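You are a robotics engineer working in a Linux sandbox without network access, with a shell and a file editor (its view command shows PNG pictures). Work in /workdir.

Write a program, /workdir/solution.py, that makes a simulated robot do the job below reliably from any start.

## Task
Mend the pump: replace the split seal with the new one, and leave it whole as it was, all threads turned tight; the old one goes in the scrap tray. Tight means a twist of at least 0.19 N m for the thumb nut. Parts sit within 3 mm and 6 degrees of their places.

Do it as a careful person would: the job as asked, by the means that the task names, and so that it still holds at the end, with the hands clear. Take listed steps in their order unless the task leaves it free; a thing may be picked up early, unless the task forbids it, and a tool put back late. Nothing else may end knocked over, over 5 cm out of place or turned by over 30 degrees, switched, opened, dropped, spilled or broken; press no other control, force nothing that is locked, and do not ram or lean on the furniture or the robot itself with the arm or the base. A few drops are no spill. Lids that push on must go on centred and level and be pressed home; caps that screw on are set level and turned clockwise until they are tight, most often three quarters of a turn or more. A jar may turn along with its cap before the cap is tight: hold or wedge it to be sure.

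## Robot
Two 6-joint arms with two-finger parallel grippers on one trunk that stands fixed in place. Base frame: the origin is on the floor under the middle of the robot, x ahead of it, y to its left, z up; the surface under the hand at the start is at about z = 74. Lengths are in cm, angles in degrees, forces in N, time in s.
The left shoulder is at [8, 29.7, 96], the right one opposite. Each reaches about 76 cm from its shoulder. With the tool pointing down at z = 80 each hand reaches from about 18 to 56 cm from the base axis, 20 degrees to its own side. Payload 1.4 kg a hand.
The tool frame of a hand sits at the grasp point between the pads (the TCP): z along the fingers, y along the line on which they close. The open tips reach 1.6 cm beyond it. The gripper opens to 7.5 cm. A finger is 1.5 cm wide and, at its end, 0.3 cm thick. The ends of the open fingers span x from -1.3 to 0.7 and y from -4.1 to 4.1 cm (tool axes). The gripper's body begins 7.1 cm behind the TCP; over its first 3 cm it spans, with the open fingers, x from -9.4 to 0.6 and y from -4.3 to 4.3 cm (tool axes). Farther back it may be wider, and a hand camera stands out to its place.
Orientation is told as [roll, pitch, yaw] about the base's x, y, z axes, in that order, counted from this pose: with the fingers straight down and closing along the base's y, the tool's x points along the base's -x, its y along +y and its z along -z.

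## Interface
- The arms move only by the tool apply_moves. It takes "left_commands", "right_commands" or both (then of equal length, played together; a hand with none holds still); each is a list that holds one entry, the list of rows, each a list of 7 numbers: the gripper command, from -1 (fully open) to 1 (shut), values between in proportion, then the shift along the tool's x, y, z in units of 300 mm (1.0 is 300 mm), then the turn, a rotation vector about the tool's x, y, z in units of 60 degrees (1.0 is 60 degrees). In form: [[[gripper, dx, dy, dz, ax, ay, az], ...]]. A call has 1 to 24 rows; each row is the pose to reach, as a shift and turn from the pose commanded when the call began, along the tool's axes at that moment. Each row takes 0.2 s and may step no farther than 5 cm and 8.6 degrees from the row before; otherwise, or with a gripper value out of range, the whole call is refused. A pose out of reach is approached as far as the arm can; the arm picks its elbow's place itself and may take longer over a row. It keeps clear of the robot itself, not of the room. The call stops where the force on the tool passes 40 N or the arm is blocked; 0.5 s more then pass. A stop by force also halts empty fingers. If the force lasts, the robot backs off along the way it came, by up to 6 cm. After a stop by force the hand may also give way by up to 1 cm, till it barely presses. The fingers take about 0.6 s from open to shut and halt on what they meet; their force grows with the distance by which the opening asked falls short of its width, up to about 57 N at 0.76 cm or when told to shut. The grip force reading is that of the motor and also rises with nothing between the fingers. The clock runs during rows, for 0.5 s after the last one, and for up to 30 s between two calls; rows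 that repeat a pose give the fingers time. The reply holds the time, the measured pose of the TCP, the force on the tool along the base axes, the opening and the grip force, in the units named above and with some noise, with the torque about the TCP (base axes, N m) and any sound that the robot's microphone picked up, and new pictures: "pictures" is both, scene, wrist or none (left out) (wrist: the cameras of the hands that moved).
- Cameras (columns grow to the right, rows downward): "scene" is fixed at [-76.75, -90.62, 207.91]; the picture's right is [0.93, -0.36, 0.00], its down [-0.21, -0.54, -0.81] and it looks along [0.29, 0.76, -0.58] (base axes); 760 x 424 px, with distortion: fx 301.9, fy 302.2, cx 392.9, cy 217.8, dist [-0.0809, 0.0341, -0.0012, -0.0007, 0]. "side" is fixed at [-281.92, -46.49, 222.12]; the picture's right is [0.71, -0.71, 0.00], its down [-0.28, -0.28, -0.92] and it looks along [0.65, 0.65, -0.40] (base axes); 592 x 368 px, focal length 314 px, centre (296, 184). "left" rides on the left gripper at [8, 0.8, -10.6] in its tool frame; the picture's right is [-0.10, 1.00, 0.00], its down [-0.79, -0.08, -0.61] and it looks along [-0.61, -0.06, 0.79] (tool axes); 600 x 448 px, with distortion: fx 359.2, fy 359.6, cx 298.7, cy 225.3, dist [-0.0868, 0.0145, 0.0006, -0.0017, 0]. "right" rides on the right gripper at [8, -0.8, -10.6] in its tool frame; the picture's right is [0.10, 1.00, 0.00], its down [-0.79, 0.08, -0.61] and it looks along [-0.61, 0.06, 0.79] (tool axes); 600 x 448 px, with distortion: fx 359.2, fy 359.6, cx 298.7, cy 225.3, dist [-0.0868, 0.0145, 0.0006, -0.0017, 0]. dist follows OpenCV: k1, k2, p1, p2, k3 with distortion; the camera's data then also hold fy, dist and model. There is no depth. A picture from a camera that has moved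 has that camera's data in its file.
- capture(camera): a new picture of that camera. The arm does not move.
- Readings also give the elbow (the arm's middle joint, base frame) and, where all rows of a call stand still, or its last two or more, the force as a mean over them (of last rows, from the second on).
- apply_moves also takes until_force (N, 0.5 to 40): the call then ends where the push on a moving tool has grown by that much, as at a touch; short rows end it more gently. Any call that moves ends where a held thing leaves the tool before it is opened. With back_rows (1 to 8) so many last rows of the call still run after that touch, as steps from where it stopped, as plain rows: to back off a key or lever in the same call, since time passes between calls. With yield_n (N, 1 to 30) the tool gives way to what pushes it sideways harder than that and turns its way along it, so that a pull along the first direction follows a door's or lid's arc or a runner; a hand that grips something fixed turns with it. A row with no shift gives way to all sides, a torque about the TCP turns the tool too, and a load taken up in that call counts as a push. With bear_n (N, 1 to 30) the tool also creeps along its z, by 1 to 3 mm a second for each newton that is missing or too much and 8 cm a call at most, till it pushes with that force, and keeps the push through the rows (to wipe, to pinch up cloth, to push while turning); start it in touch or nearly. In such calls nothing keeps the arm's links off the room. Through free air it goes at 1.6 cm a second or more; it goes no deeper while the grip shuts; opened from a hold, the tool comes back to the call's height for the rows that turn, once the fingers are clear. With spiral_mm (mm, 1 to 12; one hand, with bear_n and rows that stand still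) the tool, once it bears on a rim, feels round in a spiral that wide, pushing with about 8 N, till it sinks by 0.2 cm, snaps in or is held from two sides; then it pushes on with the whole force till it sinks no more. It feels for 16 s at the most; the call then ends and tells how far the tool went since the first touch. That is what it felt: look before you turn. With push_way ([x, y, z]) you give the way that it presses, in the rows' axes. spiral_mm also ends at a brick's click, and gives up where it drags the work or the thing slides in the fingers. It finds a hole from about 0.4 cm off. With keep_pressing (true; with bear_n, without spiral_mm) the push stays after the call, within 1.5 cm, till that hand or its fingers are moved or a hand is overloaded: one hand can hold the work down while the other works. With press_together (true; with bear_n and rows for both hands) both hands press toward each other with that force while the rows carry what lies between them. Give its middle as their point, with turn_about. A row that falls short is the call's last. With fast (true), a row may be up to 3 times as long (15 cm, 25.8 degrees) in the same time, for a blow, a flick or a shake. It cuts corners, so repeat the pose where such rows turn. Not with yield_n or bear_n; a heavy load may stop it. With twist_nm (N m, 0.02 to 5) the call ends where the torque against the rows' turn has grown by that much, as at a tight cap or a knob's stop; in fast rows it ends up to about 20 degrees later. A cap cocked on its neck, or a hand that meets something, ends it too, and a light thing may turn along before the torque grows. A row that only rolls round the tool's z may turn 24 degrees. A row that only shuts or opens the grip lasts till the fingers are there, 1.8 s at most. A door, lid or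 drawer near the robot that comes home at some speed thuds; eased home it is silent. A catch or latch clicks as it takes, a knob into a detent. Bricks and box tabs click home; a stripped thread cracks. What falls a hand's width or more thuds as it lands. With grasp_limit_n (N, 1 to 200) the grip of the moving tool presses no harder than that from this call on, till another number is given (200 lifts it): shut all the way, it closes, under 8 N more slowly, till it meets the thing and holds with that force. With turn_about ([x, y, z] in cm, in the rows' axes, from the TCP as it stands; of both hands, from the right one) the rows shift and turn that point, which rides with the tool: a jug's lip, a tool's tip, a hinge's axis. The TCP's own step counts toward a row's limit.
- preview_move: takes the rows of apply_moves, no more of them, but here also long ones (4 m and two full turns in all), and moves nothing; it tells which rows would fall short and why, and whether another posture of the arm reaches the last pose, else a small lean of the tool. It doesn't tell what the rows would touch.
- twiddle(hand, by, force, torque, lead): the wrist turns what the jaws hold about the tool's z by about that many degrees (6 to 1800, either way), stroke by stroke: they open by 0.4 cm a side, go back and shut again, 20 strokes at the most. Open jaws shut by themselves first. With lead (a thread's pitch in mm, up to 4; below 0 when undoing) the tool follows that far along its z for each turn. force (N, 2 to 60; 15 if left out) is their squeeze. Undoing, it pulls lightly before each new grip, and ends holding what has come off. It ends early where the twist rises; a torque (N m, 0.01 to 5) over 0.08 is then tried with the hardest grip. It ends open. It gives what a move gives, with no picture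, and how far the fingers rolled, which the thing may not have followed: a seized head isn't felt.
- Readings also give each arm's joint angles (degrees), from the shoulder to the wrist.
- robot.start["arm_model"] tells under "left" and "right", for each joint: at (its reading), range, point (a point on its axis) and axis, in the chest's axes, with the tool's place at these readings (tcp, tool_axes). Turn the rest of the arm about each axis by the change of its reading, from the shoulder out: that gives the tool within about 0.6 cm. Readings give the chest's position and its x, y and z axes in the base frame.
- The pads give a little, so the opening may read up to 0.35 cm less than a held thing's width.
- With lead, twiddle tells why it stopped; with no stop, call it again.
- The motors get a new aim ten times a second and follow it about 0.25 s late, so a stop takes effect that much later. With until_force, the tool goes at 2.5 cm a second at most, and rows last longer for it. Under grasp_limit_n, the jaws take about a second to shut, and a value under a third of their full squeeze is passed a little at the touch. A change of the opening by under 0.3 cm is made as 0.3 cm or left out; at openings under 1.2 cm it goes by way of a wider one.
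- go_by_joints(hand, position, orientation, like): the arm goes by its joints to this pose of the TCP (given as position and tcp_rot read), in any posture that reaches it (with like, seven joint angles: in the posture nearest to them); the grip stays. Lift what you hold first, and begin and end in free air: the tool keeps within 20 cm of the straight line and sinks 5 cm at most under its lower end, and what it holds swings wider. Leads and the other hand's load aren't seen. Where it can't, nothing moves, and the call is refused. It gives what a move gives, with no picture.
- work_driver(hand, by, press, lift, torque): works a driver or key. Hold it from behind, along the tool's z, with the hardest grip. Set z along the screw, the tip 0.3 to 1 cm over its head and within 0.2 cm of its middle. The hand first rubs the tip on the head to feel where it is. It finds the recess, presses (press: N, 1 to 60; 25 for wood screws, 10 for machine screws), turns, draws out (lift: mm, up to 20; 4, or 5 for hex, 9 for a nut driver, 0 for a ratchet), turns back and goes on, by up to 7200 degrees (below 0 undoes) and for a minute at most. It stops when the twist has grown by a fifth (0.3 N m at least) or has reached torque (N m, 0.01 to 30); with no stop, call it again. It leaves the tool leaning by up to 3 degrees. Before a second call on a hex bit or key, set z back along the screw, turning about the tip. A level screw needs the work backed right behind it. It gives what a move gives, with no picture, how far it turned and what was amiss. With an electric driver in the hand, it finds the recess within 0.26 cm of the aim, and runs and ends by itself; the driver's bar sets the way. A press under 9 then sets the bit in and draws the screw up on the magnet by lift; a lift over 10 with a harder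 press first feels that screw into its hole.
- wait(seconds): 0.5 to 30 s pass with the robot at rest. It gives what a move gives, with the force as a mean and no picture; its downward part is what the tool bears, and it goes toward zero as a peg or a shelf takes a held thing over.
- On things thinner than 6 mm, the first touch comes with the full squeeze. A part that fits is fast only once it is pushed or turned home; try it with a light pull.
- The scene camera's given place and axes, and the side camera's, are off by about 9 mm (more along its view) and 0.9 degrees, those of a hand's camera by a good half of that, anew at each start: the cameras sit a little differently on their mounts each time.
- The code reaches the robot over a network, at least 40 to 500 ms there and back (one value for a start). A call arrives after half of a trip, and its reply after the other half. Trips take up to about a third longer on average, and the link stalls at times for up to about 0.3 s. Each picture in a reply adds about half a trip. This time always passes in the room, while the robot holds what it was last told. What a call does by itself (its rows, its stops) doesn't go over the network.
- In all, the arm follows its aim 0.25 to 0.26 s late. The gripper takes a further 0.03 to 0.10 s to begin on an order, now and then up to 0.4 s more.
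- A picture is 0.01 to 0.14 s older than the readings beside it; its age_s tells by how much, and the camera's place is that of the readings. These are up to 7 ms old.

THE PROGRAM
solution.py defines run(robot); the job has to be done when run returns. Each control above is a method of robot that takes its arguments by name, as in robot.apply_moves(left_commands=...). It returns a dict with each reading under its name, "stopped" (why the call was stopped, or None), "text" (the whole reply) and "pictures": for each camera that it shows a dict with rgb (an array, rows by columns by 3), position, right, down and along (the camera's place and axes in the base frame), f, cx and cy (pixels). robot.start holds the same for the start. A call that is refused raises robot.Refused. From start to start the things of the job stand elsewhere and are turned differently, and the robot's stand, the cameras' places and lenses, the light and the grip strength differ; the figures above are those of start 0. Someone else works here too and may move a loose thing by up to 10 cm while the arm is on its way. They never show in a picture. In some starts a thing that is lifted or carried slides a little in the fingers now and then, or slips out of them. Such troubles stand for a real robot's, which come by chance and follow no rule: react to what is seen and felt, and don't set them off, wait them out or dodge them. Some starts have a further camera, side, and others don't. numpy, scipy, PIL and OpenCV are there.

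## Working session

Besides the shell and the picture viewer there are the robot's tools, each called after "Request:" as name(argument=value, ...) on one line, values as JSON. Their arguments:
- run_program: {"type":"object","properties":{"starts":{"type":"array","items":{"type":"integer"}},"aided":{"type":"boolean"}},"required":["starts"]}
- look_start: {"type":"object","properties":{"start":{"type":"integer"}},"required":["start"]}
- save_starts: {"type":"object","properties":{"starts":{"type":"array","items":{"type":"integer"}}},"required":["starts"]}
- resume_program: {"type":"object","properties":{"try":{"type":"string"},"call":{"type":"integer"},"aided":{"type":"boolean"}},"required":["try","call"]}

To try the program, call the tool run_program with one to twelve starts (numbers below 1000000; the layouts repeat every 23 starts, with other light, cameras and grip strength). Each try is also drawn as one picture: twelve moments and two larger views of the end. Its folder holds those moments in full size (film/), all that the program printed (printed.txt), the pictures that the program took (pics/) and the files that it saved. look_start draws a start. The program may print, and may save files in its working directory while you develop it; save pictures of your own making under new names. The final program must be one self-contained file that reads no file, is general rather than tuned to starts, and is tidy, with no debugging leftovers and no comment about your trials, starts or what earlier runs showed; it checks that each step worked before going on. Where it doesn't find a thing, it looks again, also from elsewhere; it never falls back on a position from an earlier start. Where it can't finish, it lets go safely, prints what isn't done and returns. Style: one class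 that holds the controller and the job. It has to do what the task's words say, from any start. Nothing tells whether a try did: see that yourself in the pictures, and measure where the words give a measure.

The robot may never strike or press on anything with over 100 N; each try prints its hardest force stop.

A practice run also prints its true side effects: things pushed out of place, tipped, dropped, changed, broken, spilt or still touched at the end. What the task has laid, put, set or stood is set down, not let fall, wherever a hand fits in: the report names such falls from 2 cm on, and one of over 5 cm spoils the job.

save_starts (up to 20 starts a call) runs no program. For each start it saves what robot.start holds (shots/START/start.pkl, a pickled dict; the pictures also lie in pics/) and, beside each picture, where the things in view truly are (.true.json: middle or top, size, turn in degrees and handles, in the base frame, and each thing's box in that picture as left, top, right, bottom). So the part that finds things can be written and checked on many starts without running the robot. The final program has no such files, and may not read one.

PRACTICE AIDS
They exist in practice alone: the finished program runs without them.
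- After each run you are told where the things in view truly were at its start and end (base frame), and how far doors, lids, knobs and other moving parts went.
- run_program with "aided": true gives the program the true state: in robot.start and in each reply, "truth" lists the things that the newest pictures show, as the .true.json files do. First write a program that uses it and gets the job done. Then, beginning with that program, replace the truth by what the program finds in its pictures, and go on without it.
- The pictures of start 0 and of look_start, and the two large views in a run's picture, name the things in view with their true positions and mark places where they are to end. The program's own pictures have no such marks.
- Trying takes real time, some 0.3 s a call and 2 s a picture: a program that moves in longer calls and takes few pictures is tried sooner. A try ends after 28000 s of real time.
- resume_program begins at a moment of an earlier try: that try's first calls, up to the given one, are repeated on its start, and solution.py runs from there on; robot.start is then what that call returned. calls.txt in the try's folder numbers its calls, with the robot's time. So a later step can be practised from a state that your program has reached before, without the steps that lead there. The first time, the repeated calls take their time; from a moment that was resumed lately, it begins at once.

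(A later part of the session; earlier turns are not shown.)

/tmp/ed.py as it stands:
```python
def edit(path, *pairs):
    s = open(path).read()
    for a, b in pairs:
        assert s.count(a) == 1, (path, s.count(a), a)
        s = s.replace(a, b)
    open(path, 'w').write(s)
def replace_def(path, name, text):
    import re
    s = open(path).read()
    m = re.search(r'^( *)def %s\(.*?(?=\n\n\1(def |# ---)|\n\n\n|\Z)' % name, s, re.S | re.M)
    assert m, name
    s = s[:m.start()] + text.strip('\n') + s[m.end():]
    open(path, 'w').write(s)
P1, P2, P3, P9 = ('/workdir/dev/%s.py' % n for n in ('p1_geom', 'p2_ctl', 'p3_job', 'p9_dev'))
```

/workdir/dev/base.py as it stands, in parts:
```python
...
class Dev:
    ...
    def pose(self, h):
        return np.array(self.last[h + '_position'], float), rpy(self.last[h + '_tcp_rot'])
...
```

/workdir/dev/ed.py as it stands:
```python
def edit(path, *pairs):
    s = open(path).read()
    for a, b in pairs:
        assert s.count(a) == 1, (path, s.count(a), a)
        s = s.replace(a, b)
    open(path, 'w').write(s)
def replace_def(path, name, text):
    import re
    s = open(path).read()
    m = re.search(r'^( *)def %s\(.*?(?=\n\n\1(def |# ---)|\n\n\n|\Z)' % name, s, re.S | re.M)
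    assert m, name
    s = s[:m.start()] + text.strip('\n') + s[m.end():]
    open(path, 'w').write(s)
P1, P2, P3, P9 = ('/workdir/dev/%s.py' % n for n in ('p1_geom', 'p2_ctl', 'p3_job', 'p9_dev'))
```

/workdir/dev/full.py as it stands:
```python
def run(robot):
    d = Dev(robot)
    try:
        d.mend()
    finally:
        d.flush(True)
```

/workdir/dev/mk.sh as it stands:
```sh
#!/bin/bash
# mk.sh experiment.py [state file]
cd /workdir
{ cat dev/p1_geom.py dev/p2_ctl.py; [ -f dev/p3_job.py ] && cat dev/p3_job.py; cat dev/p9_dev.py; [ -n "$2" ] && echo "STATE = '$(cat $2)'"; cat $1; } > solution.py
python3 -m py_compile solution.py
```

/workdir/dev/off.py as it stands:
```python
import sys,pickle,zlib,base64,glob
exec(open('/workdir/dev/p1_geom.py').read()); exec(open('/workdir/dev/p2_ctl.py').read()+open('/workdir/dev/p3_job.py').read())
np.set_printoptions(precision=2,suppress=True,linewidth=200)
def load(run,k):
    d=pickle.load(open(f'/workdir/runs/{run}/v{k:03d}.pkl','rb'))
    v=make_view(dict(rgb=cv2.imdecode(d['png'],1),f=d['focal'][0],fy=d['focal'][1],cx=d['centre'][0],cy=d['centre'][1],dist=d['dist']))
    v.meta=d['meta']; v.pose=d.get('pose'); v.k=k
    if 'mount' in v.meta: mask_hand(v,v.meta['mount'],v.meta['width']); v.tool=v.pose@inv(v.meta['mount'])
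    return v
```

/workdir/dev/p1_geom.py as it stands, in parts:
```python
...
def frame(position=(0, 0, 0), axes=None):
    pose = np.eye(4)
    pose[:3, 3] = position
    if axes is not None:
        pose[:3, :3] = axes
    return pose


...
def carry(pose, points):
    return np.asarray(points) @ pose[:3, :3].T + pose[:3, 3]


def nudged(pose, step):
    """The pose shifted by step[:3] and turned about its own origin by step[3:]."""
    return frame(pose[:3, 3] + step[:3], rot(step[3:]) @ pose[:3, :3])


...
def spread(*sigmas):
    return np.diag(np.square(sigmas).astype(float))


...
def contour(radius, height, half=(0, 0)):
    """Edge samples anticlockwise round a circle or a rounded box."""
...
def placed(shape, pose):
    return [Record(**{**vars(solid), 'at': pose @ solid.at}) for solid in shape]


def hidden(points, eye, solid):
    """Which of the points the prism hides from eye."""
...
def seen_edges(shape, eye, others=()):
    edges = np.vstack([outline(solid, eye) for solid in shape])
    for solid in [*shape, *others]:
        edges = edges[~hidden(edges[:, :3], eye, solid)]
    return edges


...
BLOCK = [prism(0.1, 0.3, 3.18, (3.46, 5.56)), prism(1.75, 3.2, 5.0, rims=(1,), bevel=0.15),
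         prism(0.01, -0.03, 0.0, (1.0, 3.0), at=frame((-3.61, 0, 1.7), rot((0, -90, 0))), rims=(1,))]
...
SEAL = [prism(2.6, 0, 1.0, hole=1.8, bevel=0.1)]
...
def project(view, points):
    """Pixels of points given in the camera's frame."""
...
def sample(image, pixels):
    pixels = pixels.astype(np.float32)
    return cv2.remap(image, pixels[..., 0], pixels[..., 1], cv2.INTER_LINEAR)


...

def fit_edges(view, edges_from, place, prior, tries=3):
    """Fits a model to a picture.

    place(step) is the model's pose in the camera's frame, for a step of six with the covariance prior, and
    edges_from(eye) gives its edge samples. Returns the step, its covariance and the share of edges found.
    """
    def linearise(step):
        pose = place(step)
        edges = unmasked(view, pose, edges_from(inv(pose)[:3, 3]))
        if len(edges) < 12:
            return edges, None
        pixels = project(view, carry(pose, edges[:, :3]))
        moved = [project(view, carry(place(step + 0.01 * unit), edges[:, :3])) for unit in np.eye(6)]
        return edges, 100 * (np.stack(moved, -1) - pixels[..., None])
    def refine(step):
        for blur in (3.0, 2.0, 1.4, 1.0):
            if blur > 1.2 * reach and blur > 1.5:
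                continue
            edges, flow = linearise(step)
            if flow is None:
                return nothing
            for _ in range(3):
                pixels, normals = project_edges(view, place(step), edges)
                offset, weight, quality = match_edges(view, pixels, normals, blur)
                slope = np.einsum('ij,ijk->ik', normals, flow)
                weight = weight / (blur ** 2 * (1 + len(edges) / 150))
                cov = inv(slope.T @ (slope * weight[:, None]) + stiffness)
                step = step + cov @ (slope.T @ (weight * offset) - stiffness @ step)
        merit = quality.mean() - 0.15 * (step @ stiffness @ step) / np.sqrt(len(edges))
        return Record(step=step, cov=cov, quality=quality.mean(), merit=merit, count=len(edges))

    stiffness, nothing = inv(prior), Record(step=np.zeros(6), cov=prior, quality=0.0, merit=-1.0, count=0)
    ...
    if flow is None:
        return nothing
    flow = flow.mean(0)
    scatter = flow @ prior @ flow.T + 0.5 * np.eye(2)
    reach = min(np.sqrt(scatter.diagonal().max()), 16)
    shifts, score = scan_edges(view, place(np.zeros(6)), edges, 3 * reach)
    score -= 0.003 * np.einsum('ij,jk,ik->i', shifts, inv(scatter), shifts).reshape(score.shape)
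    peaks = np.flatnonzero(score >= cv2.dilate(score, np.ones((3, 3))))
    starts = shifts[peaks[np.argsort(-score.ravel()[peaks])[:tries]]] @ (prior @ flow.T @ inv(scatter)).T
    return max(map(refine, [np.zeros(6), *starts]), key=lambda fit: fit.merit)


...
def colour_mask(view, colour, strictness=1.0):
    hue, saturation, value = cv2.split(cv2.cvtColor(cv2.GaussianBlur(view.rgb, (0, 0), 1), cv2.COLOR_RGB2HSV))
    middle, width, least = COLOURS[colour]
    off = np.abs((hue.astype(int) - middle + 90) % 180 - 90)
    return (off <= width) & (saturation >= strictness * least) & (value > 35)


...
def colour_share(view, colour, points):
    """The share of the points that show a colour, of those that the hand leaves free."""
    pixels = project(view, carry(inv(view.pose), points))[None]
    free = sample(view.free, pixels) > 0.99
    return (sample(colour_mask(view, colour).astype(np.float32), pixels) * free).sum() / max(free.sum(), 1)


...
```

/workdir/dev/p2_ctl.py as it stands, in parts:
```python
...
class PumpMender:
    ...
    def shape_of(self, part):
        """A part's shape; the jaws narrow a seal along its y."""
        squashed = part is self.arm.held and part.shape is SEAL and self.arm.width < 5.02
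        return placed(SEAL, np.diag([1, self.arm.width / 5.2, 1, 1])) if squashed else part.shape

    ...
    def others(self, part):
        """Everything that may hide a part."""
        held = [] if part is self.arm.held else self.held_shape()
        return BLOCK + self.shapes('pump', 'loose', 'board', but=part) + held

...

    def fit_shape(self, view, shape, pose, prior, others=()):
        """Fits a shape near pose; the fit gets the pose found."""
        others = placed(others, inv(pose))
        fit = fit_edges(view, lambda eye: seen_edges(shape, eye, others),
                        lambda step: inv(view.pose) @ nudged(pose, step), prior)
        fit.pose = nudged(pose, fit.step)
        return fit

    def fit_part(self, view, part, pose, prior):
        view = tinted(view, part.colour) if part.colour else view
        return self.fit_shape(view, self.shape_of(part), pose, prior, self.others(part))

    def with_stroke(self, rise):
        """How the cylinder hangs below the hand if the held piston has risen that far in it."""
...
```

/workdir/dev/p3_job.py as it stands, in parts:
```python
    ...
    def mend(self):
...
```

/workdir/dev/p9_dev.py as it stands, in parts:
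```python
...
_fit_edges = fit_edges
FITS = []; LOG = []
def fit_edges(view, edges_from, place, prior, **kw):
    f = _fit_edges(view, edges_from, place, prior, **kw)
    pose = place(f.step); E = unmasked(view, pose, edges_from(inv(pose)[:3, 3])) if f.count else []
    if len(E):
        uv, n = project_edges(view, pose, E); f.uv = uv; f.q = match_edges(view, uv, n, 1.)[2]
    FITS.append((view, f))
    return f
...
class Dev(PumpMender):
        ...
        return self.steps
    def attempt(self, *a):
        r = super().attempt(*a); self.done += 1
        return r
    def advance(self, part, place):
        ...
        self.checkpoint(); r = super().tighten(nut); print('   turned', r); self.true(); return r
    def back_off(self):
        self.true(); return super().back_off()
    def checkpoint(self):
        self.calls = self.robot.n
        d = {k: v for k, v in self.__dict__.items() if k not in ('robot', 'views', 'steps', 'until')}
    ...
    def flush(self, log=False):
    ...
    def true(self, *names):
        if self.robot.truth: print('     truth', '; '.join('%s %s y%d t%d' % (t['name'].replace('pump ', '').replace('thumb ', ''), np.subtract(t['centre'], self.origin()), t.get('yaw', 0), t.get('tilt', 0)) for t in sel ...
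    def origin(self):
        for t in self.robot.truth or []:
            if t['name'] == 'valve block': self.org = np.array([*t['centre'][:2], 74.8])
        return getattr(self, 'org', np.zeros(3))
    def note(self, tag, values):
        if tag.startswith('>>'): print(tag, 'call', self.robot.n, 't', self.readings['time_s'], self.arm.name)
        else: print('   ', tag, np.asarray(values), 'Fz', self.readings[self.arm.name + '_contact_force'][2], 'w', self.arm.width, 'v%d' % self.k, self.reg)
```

View /workdir/pics/s.png

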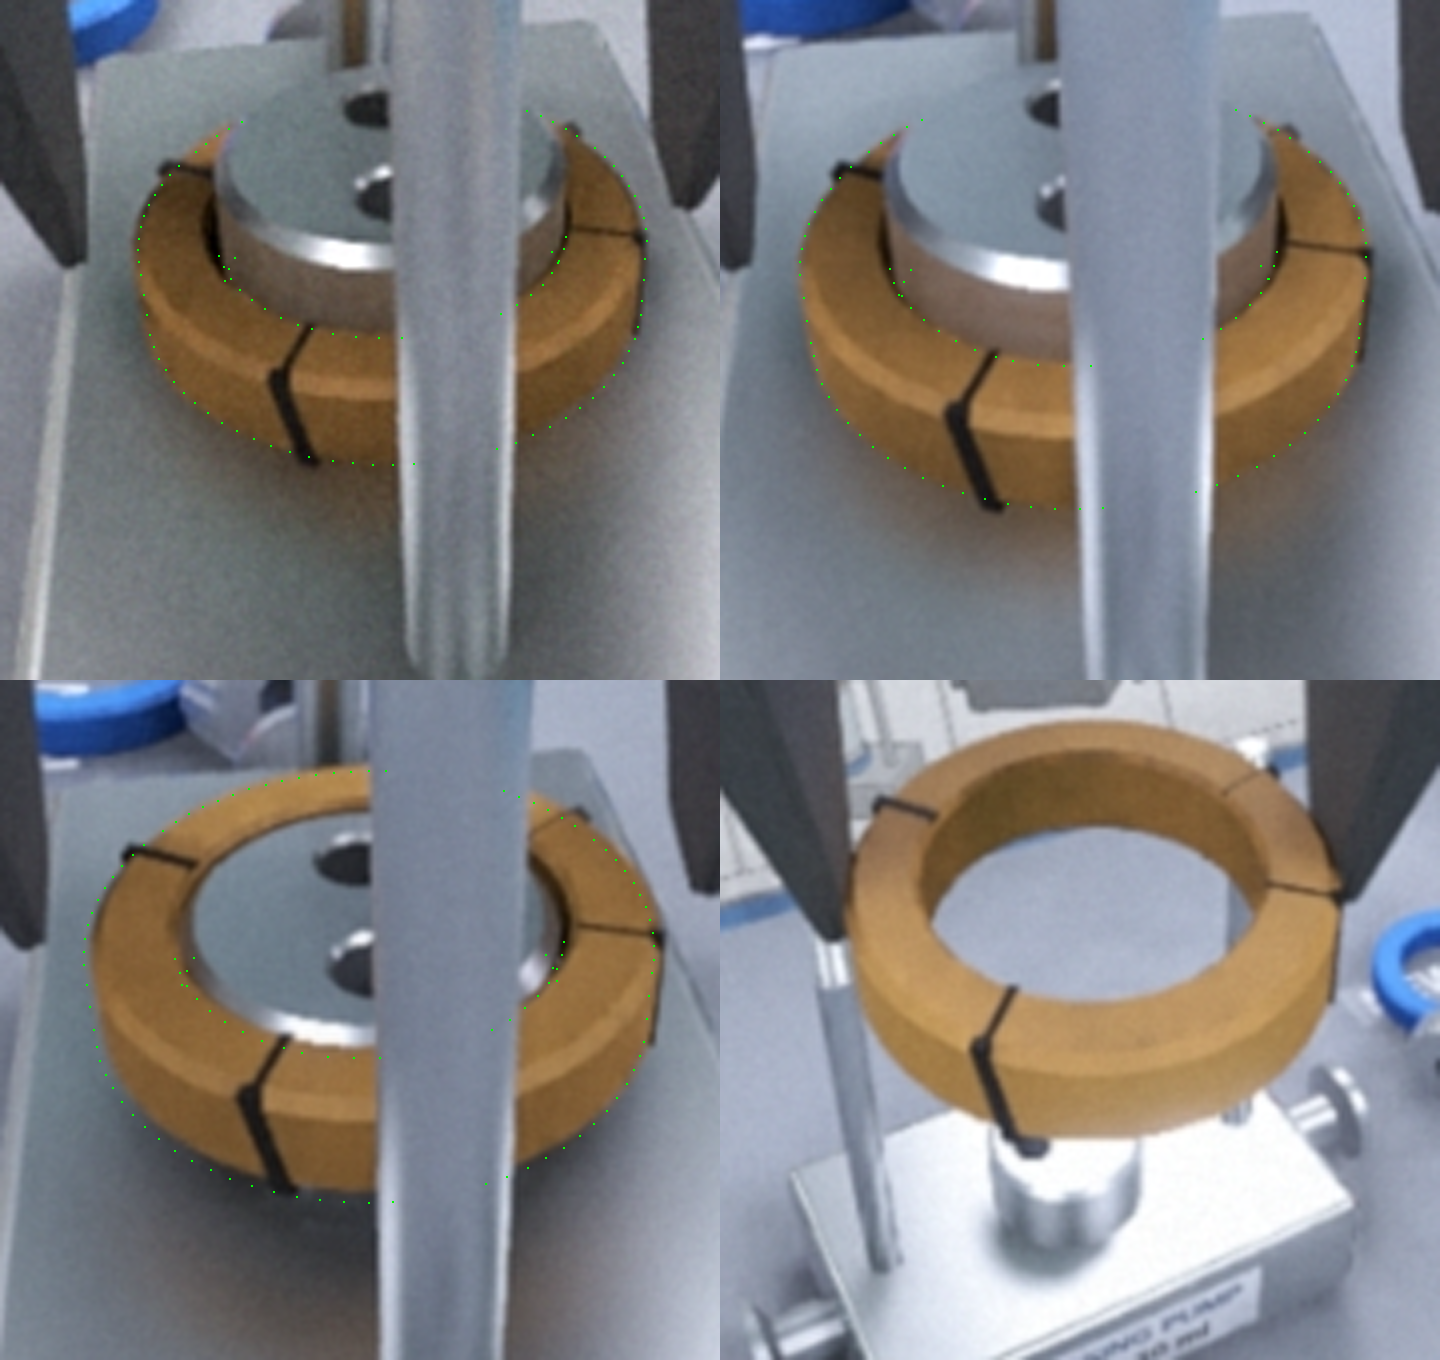

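```bash
cd /workdir && cat > /tmp/e2.py <<'E'
exec(open('/workdir/dev/ed.py').read())
s = open(P1).read()
import re
s = re.sub(r'def tinted\(.*?\n\n\n', '', s, flags=re.S); open(P1, 'w').write(s)
edit(P1, ("def fit_edges(view, edges_from, place, prior, tries=3):", "def fit_edges(view, edges_from, place, prior, trust=lambda step: 1.0):"),
('''    edges_from(eye) gives its edge samples. Returns the step, its covariance and the share of edges found.
''', '''    edges_from(eye) gives its edge samples. Returns the step, its covariance and its quality: the share of
    edges found, times trust(step).
'''),
('''        merit = quality.mean() - 0.15 * (step @ stiffness @ step) / np.sqrt(len(edges))
        return Record(step=step, cov=cov, quality=quality.mean(), merit=merit, count=len(edges))
''', '''        quality = quality.mean() * trust(step)
        merit = quality - 0.15 * (step @ stiffness @ step) / np.sqrt(len(edges))
        return Record(step=step, cov=cov, quality=quality, merit=merit, count=len(edges))
'''),
("[:tries]]]", "[:3]]]"),
('''    pixels = project(view, carry(inv(view.pose), points))[None]
    free = sample(view.free, pixels) > 0.99
    return (sample(colour_mask(view, colour).astype(np.float32), pixels) * free).sum() / max(free.sum(), 1)
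''', '''    if not len(points):
        return 0.0
    pixels = project(view, carry(inv(view.pose), points))[None]
    free = sample(view.free, pixels) > 0.99
    return (sample(colour_mask(view, colour, 0.75).astype(np.float32), pixels) * free).sum() / max(free.sum(), 1)
'''))
replace_def(P2, 'fit_shape', '''
    def fit_shape(self, view, shape, pose, prior, others=(), face=None):
        """Fits a shape near pose; the fit gets the pose found. face is the colour of a seal's upper face."""
        def trust(step):
            if face is None:
                return 1.0
            points = carry(nudged(pose, step) @ shape[0].at, contour(2.2, 1.0)[:, :3])
            for solid in others:
                points = points[~hidden(points, view.pose[:3, 3], solid)]
            return min(1.0, colour_share(view, face, points) / 0.8)

        near = placed(others, inv(pose))
        fit = fit_edges(view, lambda eye: seen_edges(shape, eye, near),
                        lambda step: inv(view.pose) @ nudged(pose, step), prior, trust)
        fit.pose = nudged(pose, fit.step)
        return fit
''')
replace_def(P2, 'fit_part', '''
    def fit_part(self, view, part, pose, prior):
        face = part.colour if part.shape is SEAL else None
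        return self.fit_shape(view, self.shape_of(part), pose, prior, self.others(part), face)
''')
edit(P9, ("def fit_edges(view, edges_from, place, prior, **kw):\n    f = _fit_edges(view, edges_from, place, prior, **kw)", "def fit_edges(view, edges_from, place, prior, *a):\n    f = _fit_edges(view, edges_from, place, prior, *a)"))
E
python3 /tmp/e2.py; dev/mk.sh dev/full.py; cat > /tmp/d.py <<'E'
exec(open('/workdir/dev/off.py').read())
import time
class M(PumpMender):
    def __init__(s): pass
m=M()
t=time.time()
for run,ks in (('031_start2',(78,82,84,88,91,92,93,94)),('030_start2',(78,88,97)),('030_start0',(107,110,115))):
  for k in ks:
    v=load(run,k); tr={t['name']:t for t in v.meta['truth']}; z=tr['split seal']['centre'][2]-75.3
    out=[]
    for z0 in (3.2,3.7,4.2,4.7):
        f=m.fit_shape(v,SEAL,frame((0,0,z0)),spread(.1,.1,.3,2,2,1),BLOCK,'orange'); out.append('%.2f q%.2f'%(f.pose[2,3],f.quality))
    print(run,k,'true %.1f'%z,out)
print(time.time()-t)
E
python3 /tmp/d.py
```

```text
031_start2 78 true 3.2 ['3.22 q0.49', '3.28 q0.44', '3.34 q0.44', '4.08 q0.26']
031_start2 82 true 3.2 ['3.30 q0.50', '3.32 q0.45', '3.35 q0.45', '4.08 q0.23']
031_start2 84 true 3.2 ['3.23 q0.54', '3.23 q0.49', '3.24 q0.48', '4.09 q0.19']
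031_start2 88 true 3.2 ['3.38 q0.49', '3.40 q0.43', '3.51 q0.45', '4.14 q0.24']
031_start2 91 true 3.3 ['3.49 q0.51', '3.52 q0.50', '3.54 q0.49', '4.33 q0.16']
031_start2 92 true 3.4 ['3.54 q0.52', '3.59 q0.50', '3.62 q0.49', '3.64 q0.45']
031_start2 93 true 3.7 ['3.82 q0.60', '3.85 q0.60', '3.89 q0.59', '3.92 q0.54']
031_start2 94 true 3.9 ['3.98 q0.61', '4.02 q0.62', '4.07 q0.61', '4.11 q0.54']
030_start2 78 true 3.2 ['3.29 q0.50', '3.33 q0.45', '3.38 q0.43', '4.12 q0.26']
030_start2 88 true 3.6 ['3.64 q0.54', '3.68 q0.56', '3.72 q0.57', '3.76 q0.55']
030_start2 97 true 4.3 ['4.24 q0.53', '4.33 q0.61', '4.33 q0.60', '4.35 q0.54']
030_start0 107 true 3.3 ['3.58 q0.44', '3.60 q0.41', '3.62 q0.37', '4.39 q0.16']
030_start0 110 true 4.0 ['4.21 q0.62', '4.22 q0.64', '4.23 q0.63', '4.24 q0.57']
030_start0 115 true 4.6 ['3.10 q0.06', '4.56 q0.60', '4.59 q0.57', '4.61 q0.55']
3.29795503616333
```

```bash
cd /workdir && cat > dev/full.py <<'E'
def run(robot):
    out = sys.stdout; sys.stdout = open('log.txt', 'w')
    d = Dev(robot)
    try:
        d.mend()
    except Exception:
        print(traceback.format_exc()); print(traceback.format_exc()[-600:], file=out)
    finally:
        d.true(); d.flush(True); sys.stdout.close(); sys.stdout = out
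        print(' | '.join(l.strip()[:70] for l in open('log.txt') if l.startswith(('Setback', 'Not done', 'The pump')))[-500:])
E
cat > /tmp/e3.py <<'E'
exec(open('/workdir/dev/ed.py').read())
edit(P9, ("    def attempt(self, *a):\n", "    def attempt(self, *a):\n        self.fails = 0\n"),
("    def back_off(self):\n        self.true(); return", "    def back_off(self):\n        self.fails += 1; self.total = getattr(self, 'total', 0) + 1\n        if self.fails > 2 or self.total > 7: raise RuntimeError('dev limit')\n        self.true(); return"),
("""'%s %s y%d t%d' % (t['name'].replace('pump ', '').replace('thumb ', ''), np.subtract(t['centre'], self.origin()), t.get('yaw', 0), t.get('tilt', 0))""",
 """'%s %s%s%s' % (t['name'].replace('pump ', '').replace('thumb ', '').replace('valve ', '').replace(' seal', '')[:5], ','.join('%g' % x for x in np.subtract(t['centre'], self.origin()).round(1) + 0), ' y%d' % t.get('yaw', 0) if t['name'][-4:] in ('yoke', 'lock') else '', ' t%d' % t['tilt'] if t.get('tilt') else '')"""),
("""else: print('   ', tag, np.asarray(values), 'Fz',""", """else: print('   ', tag, ' '.join('%g' % x for x in np.round(values, 2) + 0), 'Fz',"""))
E
python3 /tmp/e3.py; dev/mk.sh dev/full.py
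```

```text
(no output)
```

Request:
run_program(starts=[0,2,4,9], aided=true)

```text
start 0: the program ran to its end; ended at 449 s after 312 calls; force stops 0; side effects: pmp seal is still touched; picture: runs/032_start0/film.png
truly, at the start (base frame, cm): new seal middle [52.9, 2.8, 75.3], turned 132.0 degrees; pump cylinder middle [49.0, 16.0, 82.2], turned -90.0 degrees; pump piston middle [49.0, 16.0, 85.0], turned -90.0 degrees; stroke spacer middle [49.0, 16.0, 82.2], turned -90.0 degrees; guide bush middle [49.0, 16.0, 86.0], turned -90.0 degrees; pump yoke middle [49.0, 16.0, 86.9], turned -90.0 degrees; thumb nut middle [49.0, 20.5, 88.2], turned -90.0 degrees; split seal middle [49.0, 16.0, 78.5], turned -90.0 degrees; scrap tray top [58.0, -10.5, 75.2], turned -90.0 degrees; orange cloth middle [44.4, -32.3, 76.5], its own corners [[53.0, -29.8, 74.5], [51.2, -36.8, 74.5], [47.8, -36.5, 75.0], [38.3, -24.0, 74.5]], 26% lying open; cloth tray middle [46.0, -32.5, 75.2], turned -90.0 degrees; scrap tray middle [58.0, -10.5, 76.2], turned -90.0 degrees; valve block middle [49.0, 16.0, 81.8], turned -90.0 degrees; service board middle [49.0, 16.0, 74.4], turned -90.0 degrees
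truly, at the end (base frame, cm): new seal middle [48.7, 16.2, 78.5], turned 144.0 degrees; pump cylinder middle [40.6, 28.9, 78.0], turned -90.0 degrees; guide bush middle [40.6, 28.9, 81.8], turned -90.0 degrees; pump yoke middle [49.7, 32.9, 75.3], turned -90.0 degrees; split seal middle [40.0, 6.7, 75.3], turned -16.0 degrees; scrap tray top [58.0, -10.5, 75.2], turned -90.0 degrees; valve block middle [48.8, 16.1, 81.8], turned -81.0 degrees; service board middle [49.0, 16.0, 74.4], turned -90.0 degrees; pump leaflet middle [76.4, 16.3, 87.3], turned -90.0 degrees; scrap tray middle [58.0, -10.5, 76.2], turned -90.0 degrees; orange cloth middle [44.4, -32.3, 76.5], its own corners [[53.0, -29.8, 74.5], [51.2, -36.8, 74.5], [47.8, -36.5, 75.0], [38.3, -24.0, 74.5]], 26% lying open; cloth tray middle [46.0, -32.5, 75.2], turned -90.0 degrees; pink mailer front wall middle [45.0, 23.7, 50.1], turned to 0.0 degrees (shut 90.0, open 0.0)
truly, parts that move: pink mailer front wall turns from 90 (shut) to 0 (open) degrees: 0 at the start, 0 to 0 on the way, 0 at the end
Traceback (most recent call last):
  File "solution.py", line 1658, in run
    d.mend()
    ~~~~~~^^
  File "solution.py", line 1545, in mend
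    self.attempt(*steps[0][1:])
    ~~~~~~~~~~~~^^^^^^^^^^^^^^^
  File "solution.py", line 1607, in attempt
    r = super().attempt(*a); self.done += 1
  File "solution.py", line 1523, in attempt
    self.back_off()
    ~~~~~~~~~~~~~^^
  File "solution.py", line 1615, in back_off
    if self.fails > 2 or self.total > 7: raise RuntimeError('dev limit')
                                         ^^^^^^^^^^^^^^^^^^^^^^^^^^^^^^^
RuntimeError: dev limit

Setback: the pump is not where it was. | Setback: stopped in row 3 (left hand): the held thing left the tool; t | Setback: stopped in row 2 (left hand): the held thing left the tool; t | Setback: the pump is not where it was. | Setback: the pump is not where it was.

start 2: the program ran to its end; ended at 468 s after 278 calls; force stops 0; side effects: pmp block is still touched; pmp seal is still touched; picture: runs/032_start2/film.png
truly, at the start (base frame, cm): new seal middle [54.8, -2.0, 75.3], turned -26.0 degrees; pump cylinder middle [49.0, 11.0, 82.2], turned -90.0 degrees; pump piston middle [49.0, 11.0, 85.0], turned -90.0 degrees; stroke spacer middle [49.0, 11.0, 82.2], turned -90.0 degrees; guide bush middle [49.0, 11.0, 86.0], turned -90.0 degrees; pump yoke middle [49.0, 11.0, 86.9], turned -90.0 degrees; thumb nut middle [49.0, 15.5, 88.2], turned -90.0 degrees; thumb nut middle [49.0, 6.5, 88.2], turned -90.0 degrees; split seal middle [49.0, 11.0, 78.5], turned -90.0 degrees; scrap tray top [58.0, -15.5, 75.2], turned -90.0 degrees; valve block middle [49.0, 11.0, 81.8], turned -90.0 degrees; service board middle [49.0, 11.0, 74.4], turned -90.0 degrees; orange cloth middle [44.4, -37.4, 76.5], its own corners [[53.0, -34.8, 74.5], [51.2, -41.8, 74.5], [47.8, -41.5, 75.0], [38.3, -29.0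, 74.5]], 26% lying open; scrap tray middle [58.0, -15.5, 76.2], turned -90.0 degrees; cloth tray middle [46.0, -37.5, 75.2], turned -90.0 degrees
truly, at the end (base frame, cm): new seal middle [48.2, 11.2, 79.7], turned -52.0 degrees; pump yoke middle [49.9, 28.2, 75.3], turned -90.0 degrees; split seal middle [38.4, 3.2, 75.3], turned -57.0 degrees; scrap tray top [58.0, -15.5, 75.2], turned -90.0 degrees; valve block middle [47.9, 11.6, 81.8], turned -86.0 degrees; service board middle [49.0, 11.0, 74.4], turned -90.0 degrees; pump leaflet middle [75.0, 10.0, 87.3], turned -90.0 degrees; orange cloth middle [44.4, -37.4, 76.5], its own corners [[53.0, -34.8, 74.5], [51.2, -41.8, 74.5], [47.8, -41.5, 75.0], [38.3, -29.0, 74.5]], 26% lying open; scrap tray middle [58.0, -15.5, 76.2], turned -90.0 degrees; cloth tray middle [46.0, -37.5, 75.2], turned -90.0 degrees; pink mailer right outer wall middle [53.5, 6.4, 50.1], turned to -0.0 degrees (shut 90.0, open 0.0)
truly, parts that move: pink mailer right outer wall turns from 90 (shut) to 0 (open) degrees: -0 at the start, -0 to -0 on the way, -0 at the end
Traceback (most recent call last):
  File "solution.py", line 1658, in run
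    d.mend()
    ~~~~~~^^
  File "solution.py", line 1545, in mend
    self.attempt(*steps[0][1:])
    ~~~~~~~~~~~~^^^^^^^^^^^^^^^
  File "solution.py", line 1607, in attempt
    r = super().attempt(*a); self.done += 1
  File "solution.py", line 1523, in attempt
    self.back_off()
    ~~~~~~~~~~~~~^^
  File "solution.py", line 1615, in back_off
    if self.fails > 2 or self.total > 7: raise RuntimeError('dev limit')
                                         ^^^^^^^^^^^^^^^^^^^^^^^^^^^^^^^
RuntimeError: dev limit

Setback: the yoke slipped out of the fingers. | Setback: the yoke slipped out of the fingers. | Setback: the pump is not where it was. | Setback: the new seal is not seen on the pump. | Setback: the new seal is not seen on the pump. | Setback: the new seal is not seen on the pump.

start 4: the program ran to its end; ended at 456 s after 267 calls; force stops 0; side effects: pmp seal is still touched; picture: runs/032_start4/film.png
truly, at the start (base frame, cm): new seal middle [55.3, 11.9, 75.3], turned -96.0 degrees; pump cylinder middle [44.0, 16.0, 82.2], turned -90.0 degrees; pump piston middle [44.0, 16.0, 85.0], turned -90.0 degrees; stroke spacer middle [44.0, 16.0, 82.2], turned -90.0 degrees; guide bush middle [44.0, 16.0, 86.0], turned -90.0 degrees; pump yoke middle [44.0, 16.0, 86.9], turned -90.0 degrees; thumb nut middle [44.0, 20.5, 88.2], turned -90.0 degrees; thumb nut middle [44.0, 11.5, 88.2], turned -90.0 degrees; split seal middle [44.0, 16.0, 78.5], turned -90.0 degrees; scrap tray top [53.0, -10.5, 75.2], turned -90.0 degrees; orange cloth middle [39.4, -32.3, 76.5], its own corners [[48.0, -29.8, 74.5], [46.2, -36.8, 74.5], [42.8, -36.5, 75.0], [33.3, -24.0, 74.5]], 26% lying open; cloth tray middle [41.0, -32.5, 75.2], turned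 -90.0 degrees; scrap tray middle [53.0, -10.5, 76.2], turned -90.0 degrees; valve block middle [44.0, 16.0, 81.8], turned -90.0 degrees; service board middle [44.0, 16.0, 74.4], turned -90.0 degrees; mailer leaflet middle [55.8, -31.1, 53.3], turned 0.0 degrees
truly, at the end (base frame, cm): new seal middle [41.8, 16.5, 83.0], turned -106.0 degrees; pump cylinder middle [35.4, 29.0, 78.0], turned -90.0 degrees; pump piston middle [35.4, 28.9, 80.7], turned -90.0 degrees; pump yoke middle [44.8, 33.0, 75.3], turned -90.0 degrees; thumb nut middle [34.9, 42.9, 75.6], turned -108.0 degrees; thumb nut middle [34.9, 37.1, 75.6], turned -119.0 degrees; split seal middle [31.3, 9.1, 75.3], turned -20.0 degrees; scrap tray top [53.0, -10.5, 75.2], turned -90.0 degrees; valve block middle [41.7, 16.9, 81.8], turned -91.0 degrees; service board middle [44.0, 16.0, 74.4], turned -90.0 degrees; orange cloth middle [39.4, -32.3, 76.5], its own corners [[48.0, -29.8, 74.5], [46.2, -36.8, 74.5], [42.8, -36.5, 75.0], [33.3, -24.0, 74.5]], 26% lying open; pump leaflet middle [70.3, 22.1, 87.3], turned -89.0 degrees; cloth tray middle [41.0, -32.5, 75.2], turned -90.0 degrees; scrap tray middle [53.0, -10.5, 76.2], turned -90.0 degrees
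Traceback (most recent call last):
  File "solution.py", line 1658, in run
    d.mend()
    ~~~~~~^^
  File "solution.py", line 1545, in mend
    self.attempt(*steps[0][1:])
    ~~~~~~~~~~~~^^^^^^^^^^^^^^^
  File "solution.py", line 1607, in attempt
    r = super().attempt(*a); self.done += 1
  File "solution.py", line 1523, in attempt
    self.back_off()
    ~~~~~~~~~~~~~^^
  File "solution.py", line 1615, in back_off
    if self.fails > 2 or self.total > 7: raise RuntimeError('dev limit')
                                         ^^^^^^^^^^^^^^^^^^^^^^^^^^^^^^^
RuntimeError: dev limit

Setback: stopped in row 5 (left hand): the held thing left the tool; t | Setback: the new seal has shifted in the fingers. | Setback: stopped in row 3 (left hand): the held thing left the tool; t

start 9: the program ran to its end; ended at 468 s after 282 calls; force stops 0; side effects: pmp block was pushed out of place; picture: runs/032_start9/film.png
truly, at the start (base frame, cm): new seal middle [49.7, -13.9, 75.3], turned 113.0 degrees; pump cylinder middle [44.0, 1.0, 82.2], turned -90.0 degrees; pump piston middle [44.0, 1.0, 85.0], turned -90.0 degrees; stroke spacer middle [44.0, 1.0, 82.2], turned -90.0 degrees; guide bush middle [44.0, 1.0, 86.0], turned -90.0 degrees; pump yoke middle [44.0, 1.0, 86.9], turned -90.0 degrees; thumb nut middle [44.0, 5.5, 88.2], turned -90.0 degrees; thumb nut middle [44.0, -3.5, 88.2], turned -90.0 degrees; split seal middle [44.0, 1.0, 78.5], turned -90.0 degrees; scrap tray top [53.0, -25.5, 75.2], turned -90.0 degrees; valve block middle [44.0, 1.0, 81.8], turned -90.0 degrees; service board middle [44.0, 1.0, 74.4], turned -90.0 degrees; scrap tray middle [53.0, -25.5, 76.2], turned -90.0 degrees; orange cloth middle [39.4, -47.4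, 76.5], its own corners [[48.0, -44.8, 74.5], [46.2, -51.8, 74.5], [42.8, -51.5, 75.0], [33.3, -39.0, 74.5]], 26% lying open; cloth tray middle [41.0, -47.5, 75.2], turned -90.0 degrees
truly, at the end (base frame, cm): new seal middle [49.7, -13.9, 75.3], turned 113.0 degrees; pump cylinder middle [35.5, 14.3, 78.0], turned -90.0 degrees; guide bush middle [35.5, 14.3, 81.8], turned -90.0 degrees; pump yoke middle [45.0, 18.3, 75.3], turned -90.0 degrees; split seal middle [41.4, 4.0, 79.7], turned -104.0 degrees; scrap tray top [53.0, -25.5, 75.2], turned -90.0 degrees; valve block middle [40.2, 4.6, 81.8], turned -88.0 degrees; service board middle [44.0, 1.0, 74.4], turned -90.0 degrees; orange cloth middle [39.4, -47.4, 76.5], its own corners [[48.0, -44.8, 74.5], [46.2, -51.8, 74.5], [42.8, -51.5, 75.0], [33.3, -39.0, 74.5]], 26% lying open; pump leaflet middle [70.0, 0.0, 87.3], turned -90.0 degrees; cloth tray middle [41.0, -47.5, 75.2], turned -90.0 degrees; scrap tray middle [53.0, -25.5, 76.2], turned -90.0 degrees
Traceback (most recent call last):
  File "solution.py", line 1658, in run
    d.mend()
    ~~~~~~^^
  File "solution.py", line 1545, in mend
    self.attempt(*steps[0][1:])
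    ~~~~~~~~~~~~^^^^^^^^^^^^^^^
  File "solution.py", line 1607, in attempt
    r = super().attempt(*a); self.done += 1
  File "solution.py", line 1523, in attempt
    self.back_off()
    ~~~~~~~~~~~~~^^
  File "solution.py", line 1615, in back_off
    if self.fails > 2 or self.total > 7: raise RuntimeError('dev limit')
                                         ^^^^^^^^^^^^^^^^^^^^^^^^^^^^^^^
RuntimeError: dev limit

Setback: the yoke was not gripped. | Setback: the old seal slipped out of the fingers. | Setback: the old seal is not seen on the pump. | Setback: the old seal is not seen on the pump.
```

```bash
cd /workdir; for s in 0 9; do echo "=== $s"; sed -n '/>> old seal: pump/,$p' runs/032_start$s/log.txt | sed -E 's/truth.*(split[^;]*;).*(block.*)/truth \1 \2/' | cut -c1-130 | head -58; done
```

```text
=== 0
>> old seal: pump -> board call 131 t 265.3 left
    old seal 0 0 3.21 -0.27 0.03 0 0.55 Fz 1.3 w 6.41 v58 r0.51/409
    lead 1 0.71 Fz -7.2 w 5.1 v59 r0.53/393
    held -0.08 0.02 3.63 -0.22 0.19 -90.79 0.45 Fz -7.2 w 5.1 v60 r0.50/286
    lead 1.5 1.19 Fz -8.3 w 5.1 v60 r0.50/286
    held -0.09 0.15 3.68 -0.31 0.46 -90.81 0.5 Fz -8.3 w 5.1 v61 r0.54/292
    lead 2 1.61 Fz -7.0 w 5.1 v61 r0.54/292
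    held -0.09 0.16 3.73 -0.19 0.94 -90.77 0.49 Fz -7.0 w 5.1 v62 r0.55/289
    lead 2.5 1.81 Fz -8.6 w 5.1 v62 r0.55/289
    held -0.08 0.13 4.01 -0.49 1.49 -90.59 0.63 Fz -8.6 w 5.1 v63 r0.57/287
    lead 3 1.9 Fz -7.9 w 5.1 v63 r0.57/287
    held -0.09 0.14 4.4 -0.48 1.78 -91.2 0.64 Fz -7.9 w 5.1 v64 r0.58/284
    old seal -0.06 0.12 4.24 -0.76 1.15 -91.22 0.68 Fz -1.4 w 6.19 v65 r0.54/309
    lead 1 0.78 Fz -6.6 w 5.1 v66 r0.55/283
    held -0.07 0.09 4.51 -0.43 1.41 -90.47 0.63 Fz -6.6 w 5.1 v67 r0.54/265
    lead 1.5 1 Fz -6.8 w 4.93 v67 r0.54/265
    held -0.02 0.16 4.84 -0.07 1.71 -91.43 0.59 Fz -6.8 w 4.93 v68 r0.61/261
    lead 2 1.45 Fz -8.8 w 4.9 v68 r0.61/261
    held 0 0.18 4.9 0.17 1.91 -93.33 0.6 Fz -8.8 w 4.9 v69 r0.60/254
    lead 2.5 1.84 Fz -8.6 w 4.79 v69 r0.60/254
  v70 reg False q 0.23 n 249 step [ 0.03 -0.02  0.01 -0.06 -0.15  0.89]
  v70 reg False q 0.27 n 246 step [ 0.02 -0.14  0.01 -0.18 -0.29  1.07]
Setback: the pump is not where it was.
     truth split 0,0,5.2 t1; block 0,0,7 y-81
   [call 166 stopped: stopped in row 3 (left hand): the held thing left the tool; the commanded pose is now the measured one]
Setback: stopped in row 3 (left hand): the held thing left the tool; the commanded pose is now the measured one.
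     truth split 0.2,0.1,9.2 t3; block 0,0,7 y-81
  v71 reg False q 0.33 n 256 step [-0.26 -0.15  0.06 -0.04 -0.06 -3.35]
  v72 reg True q 0.53 n 564 step [ 0.58  1.18 -0.   -0.1   0.13 -7.21]
    held -10.66 4.8 20.87 -1.87 0.63 -25.31 0.8 Fz 1.2 w 4.45 v73 r0.54/556
     truth split -11.2,3.1,21.4 t3; block 0,0,7 y-81
>> old seal: hand -> board call 171 t 308.6 left
    held -9.71 -8.11 2.73 -0.23 -0.15 -18.13 0.82 Fz 1.1 w 4.45 v74 r0.54/200
    locate old seal -10.02 -8.02 -0.06 -0.02 0.03 -18.12 0.81 146 Fz -2.1 w 6.75 v75 r0.49/294
     truth split -8.8,-9.4,0.5; block 0,0,7 y-81
>> new seal: board -> pump call 178 t 317.4 left
    locate new seal 2.55 -13.83 0.03 0.04 -0.07 -0.02 0.85 146 Fz 0.7 w 7.34 v76 X0.53/23
    locate new seal 2.38 -14.03 0.18 -0.11 -0.19 -0.03 0.84 144 Fz -0.9 w 7.34 v77 X0.42/122
    pick -0.12 0.06 -1.32 Fz -0.9 w 7.34 v77 X0.42/122
    locate new seal 2.31 -14.06 0.06 -0.04 0 -0.02 0.84 143 Fz 1.3 w 7.34 v78 X0.45/119
    pick -0.2 0.38 -0.15 Fz 1.3 w 7.34 v78 X0.45/119
    locate new seal 2.27 -14.06 0.04 -0.08 -0.01 -0.02 0.84 143 Fz 3.1 w 7.34 v79 X0.45/119
    pick -0.14 0.36 -0.01 Fz 3.1 w 7.34 v79 X0.45/119
    locate new seal 2.34 -14.06 0.18 -0.12 -0.08 -0.03 0.84 143 Fz -0.8 w 7.34 v80 X0.45/119
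    pick -0.14 0.36 -0.01 Fz -0.8 w 7.34 v80 X0.45/119
    held 2.39 -15.01 2.83 -0.45 -0.33 -29.5 0.88 Fz -0.3 w 4.87 v81 X0.42/68
     truth new 4.3,-14.2,3.2; cylin -8.2,12.8,3.2; pisto -8.2,12.8,5.6 t1; yoke 0.9,16.8,0.5 y-90; block 0,0,7 y-81
>> new seal: hand -> pump call 191 t 330.7 left
    sits 19.93 0.61 0 1.1 Fz -0.3 w 4.87 v81 X0.42/68
    held -0.37 -0.11 15.41 -0.5 0.42 -90.13 0.89 Fz 1.2 w 4.87 v82 r0.56/271
    sits 19.8 0.6 0 1.11 Fz 1.2 w 4.87 v82 r0.56/271
    held -0.1 0.24 8.92 0.21 0.57 -90.06 0.77 Fz 0.9 w 4.87 v83 r0.48/292
    sits 19.95 0.62 -0.01 1.1 Fz 0.9 w 4.87 v83 r0.48/292
    held -0.09 0.07 6 0.53 0.55 -89.51 0.74 Fz 1.5 w 4.87 v84 r0.49/236
    line 0.43 -0.16 0 1 Fz 1.5 w 4.87 v84 r0.49/236
    held -0.03 -0.11 6.08 0.77 0.28 -89.52 0.73 Fz -1.0 w 4.87 v85 r0.53/242
    line 0.4 0.01 0 1.08 Fz -1.0 w 4.87 v85 r0.53/242
    held 0.17 -0.03 6.08 1.51 0.38 -89.42 0.71 Fz 0.2 w 4.87 v86 r0.55/243
=== 9
>> old seal: pump -> board call 148 t 298.9 left
    old seal 0.01 -0.05 3.17 0.19 -0.56 0 0.53 Fz 1.1 w 6.41 v66 r0.44/453
    lead 1 0.83 Fz -8.1 w 5.11 v67 r0.42/431
    held 0.13 0.04 3.4 0.28 -0.5 -89.04 0.47 Fz -8.1 w 5.11 v68 r0.39/293
    lead 1.5 1.26 Fz -9.5 w 5.11 v68 r0.39/293
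  v69 reg False q 0.36 n 320 step [-0.01  0.06 -0.02  0.1   0.03 -0.89]
    held 0.07 0.13 3.59 -0.67 -0.45 -89.76 0.4 Fz -9.5 w 5.11 v69 r0.40/297
    lead 2 1.7 Fz -11.5 w 5.11 v69 r0.40/297
    held 0.06 0.22 3.66 -0.79 0.24 -89.72 0.41 Fz -11.5 w 5.11 v70 r0.40/298
    lead 2.5 2.12 Fz -12.4 w 5.11 v70 r0.40/298
    held 0.05 0.29 3.72 0.07 0.56 -90.07 0.41 Fz -12.4 w 5.11 v71 r0.38/325
    lead 3 2.53 Fz -14.3 w 5.11 v71 r0.38/325
  v72 reg False q 0.27 n 330 step [ 0.32 -0.19  0.03  0.06 -0.02 -0.51]
  v72 reg True q 0.43 n 329 step [ 0.53 -0.3   0.03 -0.23  0.11 -0.17]
    held 0.08 0.3 3.86 -0.11 1.74 -90.21 0.35 Fz -14.3 w 5.11 v72 r0.43/329
    lead 3.5 2.94 Fz -13.8 w 5.11 v72 r0.43/329
    held 0.06 0.29 3.92 -0.13 0.79 -90.62 0.39 Fz -13.8 w 5.11 v73 r0.42/327
    lead 4 3.42 Fz -15.1 w 5.11 v73 r0.42/327
    held 0.06 0.29 3.91 -0.14 0.78 -90.48 0.38 Fz -15.1 w 5.11 v74 r0.42/328
    lead 4.5 3.85 Fz -16.1 w 5.11 v74 r0.42/328
    held 0.08 0.4 3.98 -0.25 1.47 -90.6 0.39 Fz -16.1 w 5.11 v75 r0.40/331
    lead 5 4.26 Fz -15.8 w 5.11 v75 r0.40/331
    held 0.02 0.46 4.07 -0.72 1.75 -91.89 0.39 Fz -15.8 w 5.11 v76 r0.44/333
    old seal 0.03 0.18 3.53 -1.77 0.37 -91.86 0.44 Fz -0.7 w 6.19 v77 r0.39/352
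  v78 reg False q 0.38 n 334 step [-0.02 -0.18 -0.07  0.07  0.22  0.35]
    lead 1 0.85 Fz -7.7 w 5.0 v78 r0.41/321
    held 0.07 0.38 3.82 2.25 2.92 -89.58 0.45 Fz -7.7 w 5.0 v79 r0.44/279
    lead 1.5 1.38 Fz -12.0 w 5.0 v79 r0.44/279
    held 0.03 0.45 3.91 0.71 3.43 -89.58 0.42 Fz -12.0 w 5.0 v80 r0.45/280
    lead 2 1.9 Fz -11.6 w 5.0 v80 r0.45/280
    held 0.02 0.5 3.95 0.59 3.92 -89.54 0.44 Fz -11.6 w 5.0 v81 r0.47/275
    lead 2.5 2.28 Fz -13.5 w 5.0 v81 r0.47/275
    held -0.01 0.54 4.05 0.34 4.7 -89.48 0.43 Fz -13.5 w 5.0 v82 r0.47/269
    old seal -0.01 0.12 3.58 -0.76 3.04 -89.6 0.58 Fz -0.9 w 6.19 v83 r0.44/287
    lead 1 0.82 Fz -9.4 w 4.97 v84 r0.39/316
    held 0.08 0.56 3.85 4.73 7.97 -89.18 0.49 Fz -9.4 w 4.97 v85 r0.41/276
    lead 1.5 1.25 Fz -9.7 w 4.97 v85 r0.41/276
    held 0 0.5 3.83 4.49 8.43 -90.57 0.48 Fz -9.7 w 4.97 v86 r0.40/306
    lead 2 1.77 Fz -11.9 w 4.97 v86 r0.40/306
    held -0.01 0.5 3.81 4.51 8.84 -90.57 0.48 Fz -11.9 w 4.97 v87 r0.42/313
    lead 2.5 2.25 Fz -13.5 w 4.97 v87 r0.42/313
    held -0.02 0.59 3.81 4.29 9.21 -90.73 0.48 Fz -13.5 w 4.97 v88 r0.42/313
    lead 3 2.77 Fz -13.7 w 4.97 v88 r0.42/313
    held -0.02 0.6 3.82 4.42 9.48 -90.91 0.5 Fz -13.7 w 4.97 v89 r0.46/313
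    lead 3.5 3.25 Fz -14.5 w 4.97 v89 r0.46/313
    held -0.01 0.61 3.85 4.64 9.78 -90.85 0.49 Fz -14.5 w 4.97 v90 r0.46/315
    lead 4 3.66 Fz -16.1 w 4.97 v90 r0.46/315
    held 0.01 0.62 3.96 3.78 9.98 -91 0.46 Fz -16.1 w 4.97 v91 r0.47/321
    lead 4.5 4.11 Fz -16.5 w 4.97 v91 r0.47/321
    held 0.01 0.65 4.04 3.26 10.38 -90.85 0.52 Fz -16.5 w 4.97 v92 r0.49/317
    lead 5 4.54 Fz -17.1 w 4.97 v92 r0.49/317
  v93 reg False q 0.14 n 332 step [-0.06 -0.02  0.02 -0.02  0.12  0.12]
  v93 reg True q 0.50 n 302 step [ 0.42 -0.87 -0.09  0.   -0.13  0.03]
    held -0.01 0.36 4.22 2.19 10.58 -90.71 0.44 Fz -17.1 w 4.97 v93 r0.50/302
    old seal -0.06 -0.03 3.85 -0.69 7.87 -91.03 0.59 Fz -1.1 w 6.16 v94 r0.53/317
    lead 1 0.89 Fz -9.6 w 5.11 v95 r0.50/321
    held 0.01 0.05 3.96 -0.3 6.04 -90.31 0.49 Fz -9.6 w 5.11 v96 r0.47/280
    lead 1.5 1.36 Fz -11.6 w 5.11 v96 r0.47/280
```

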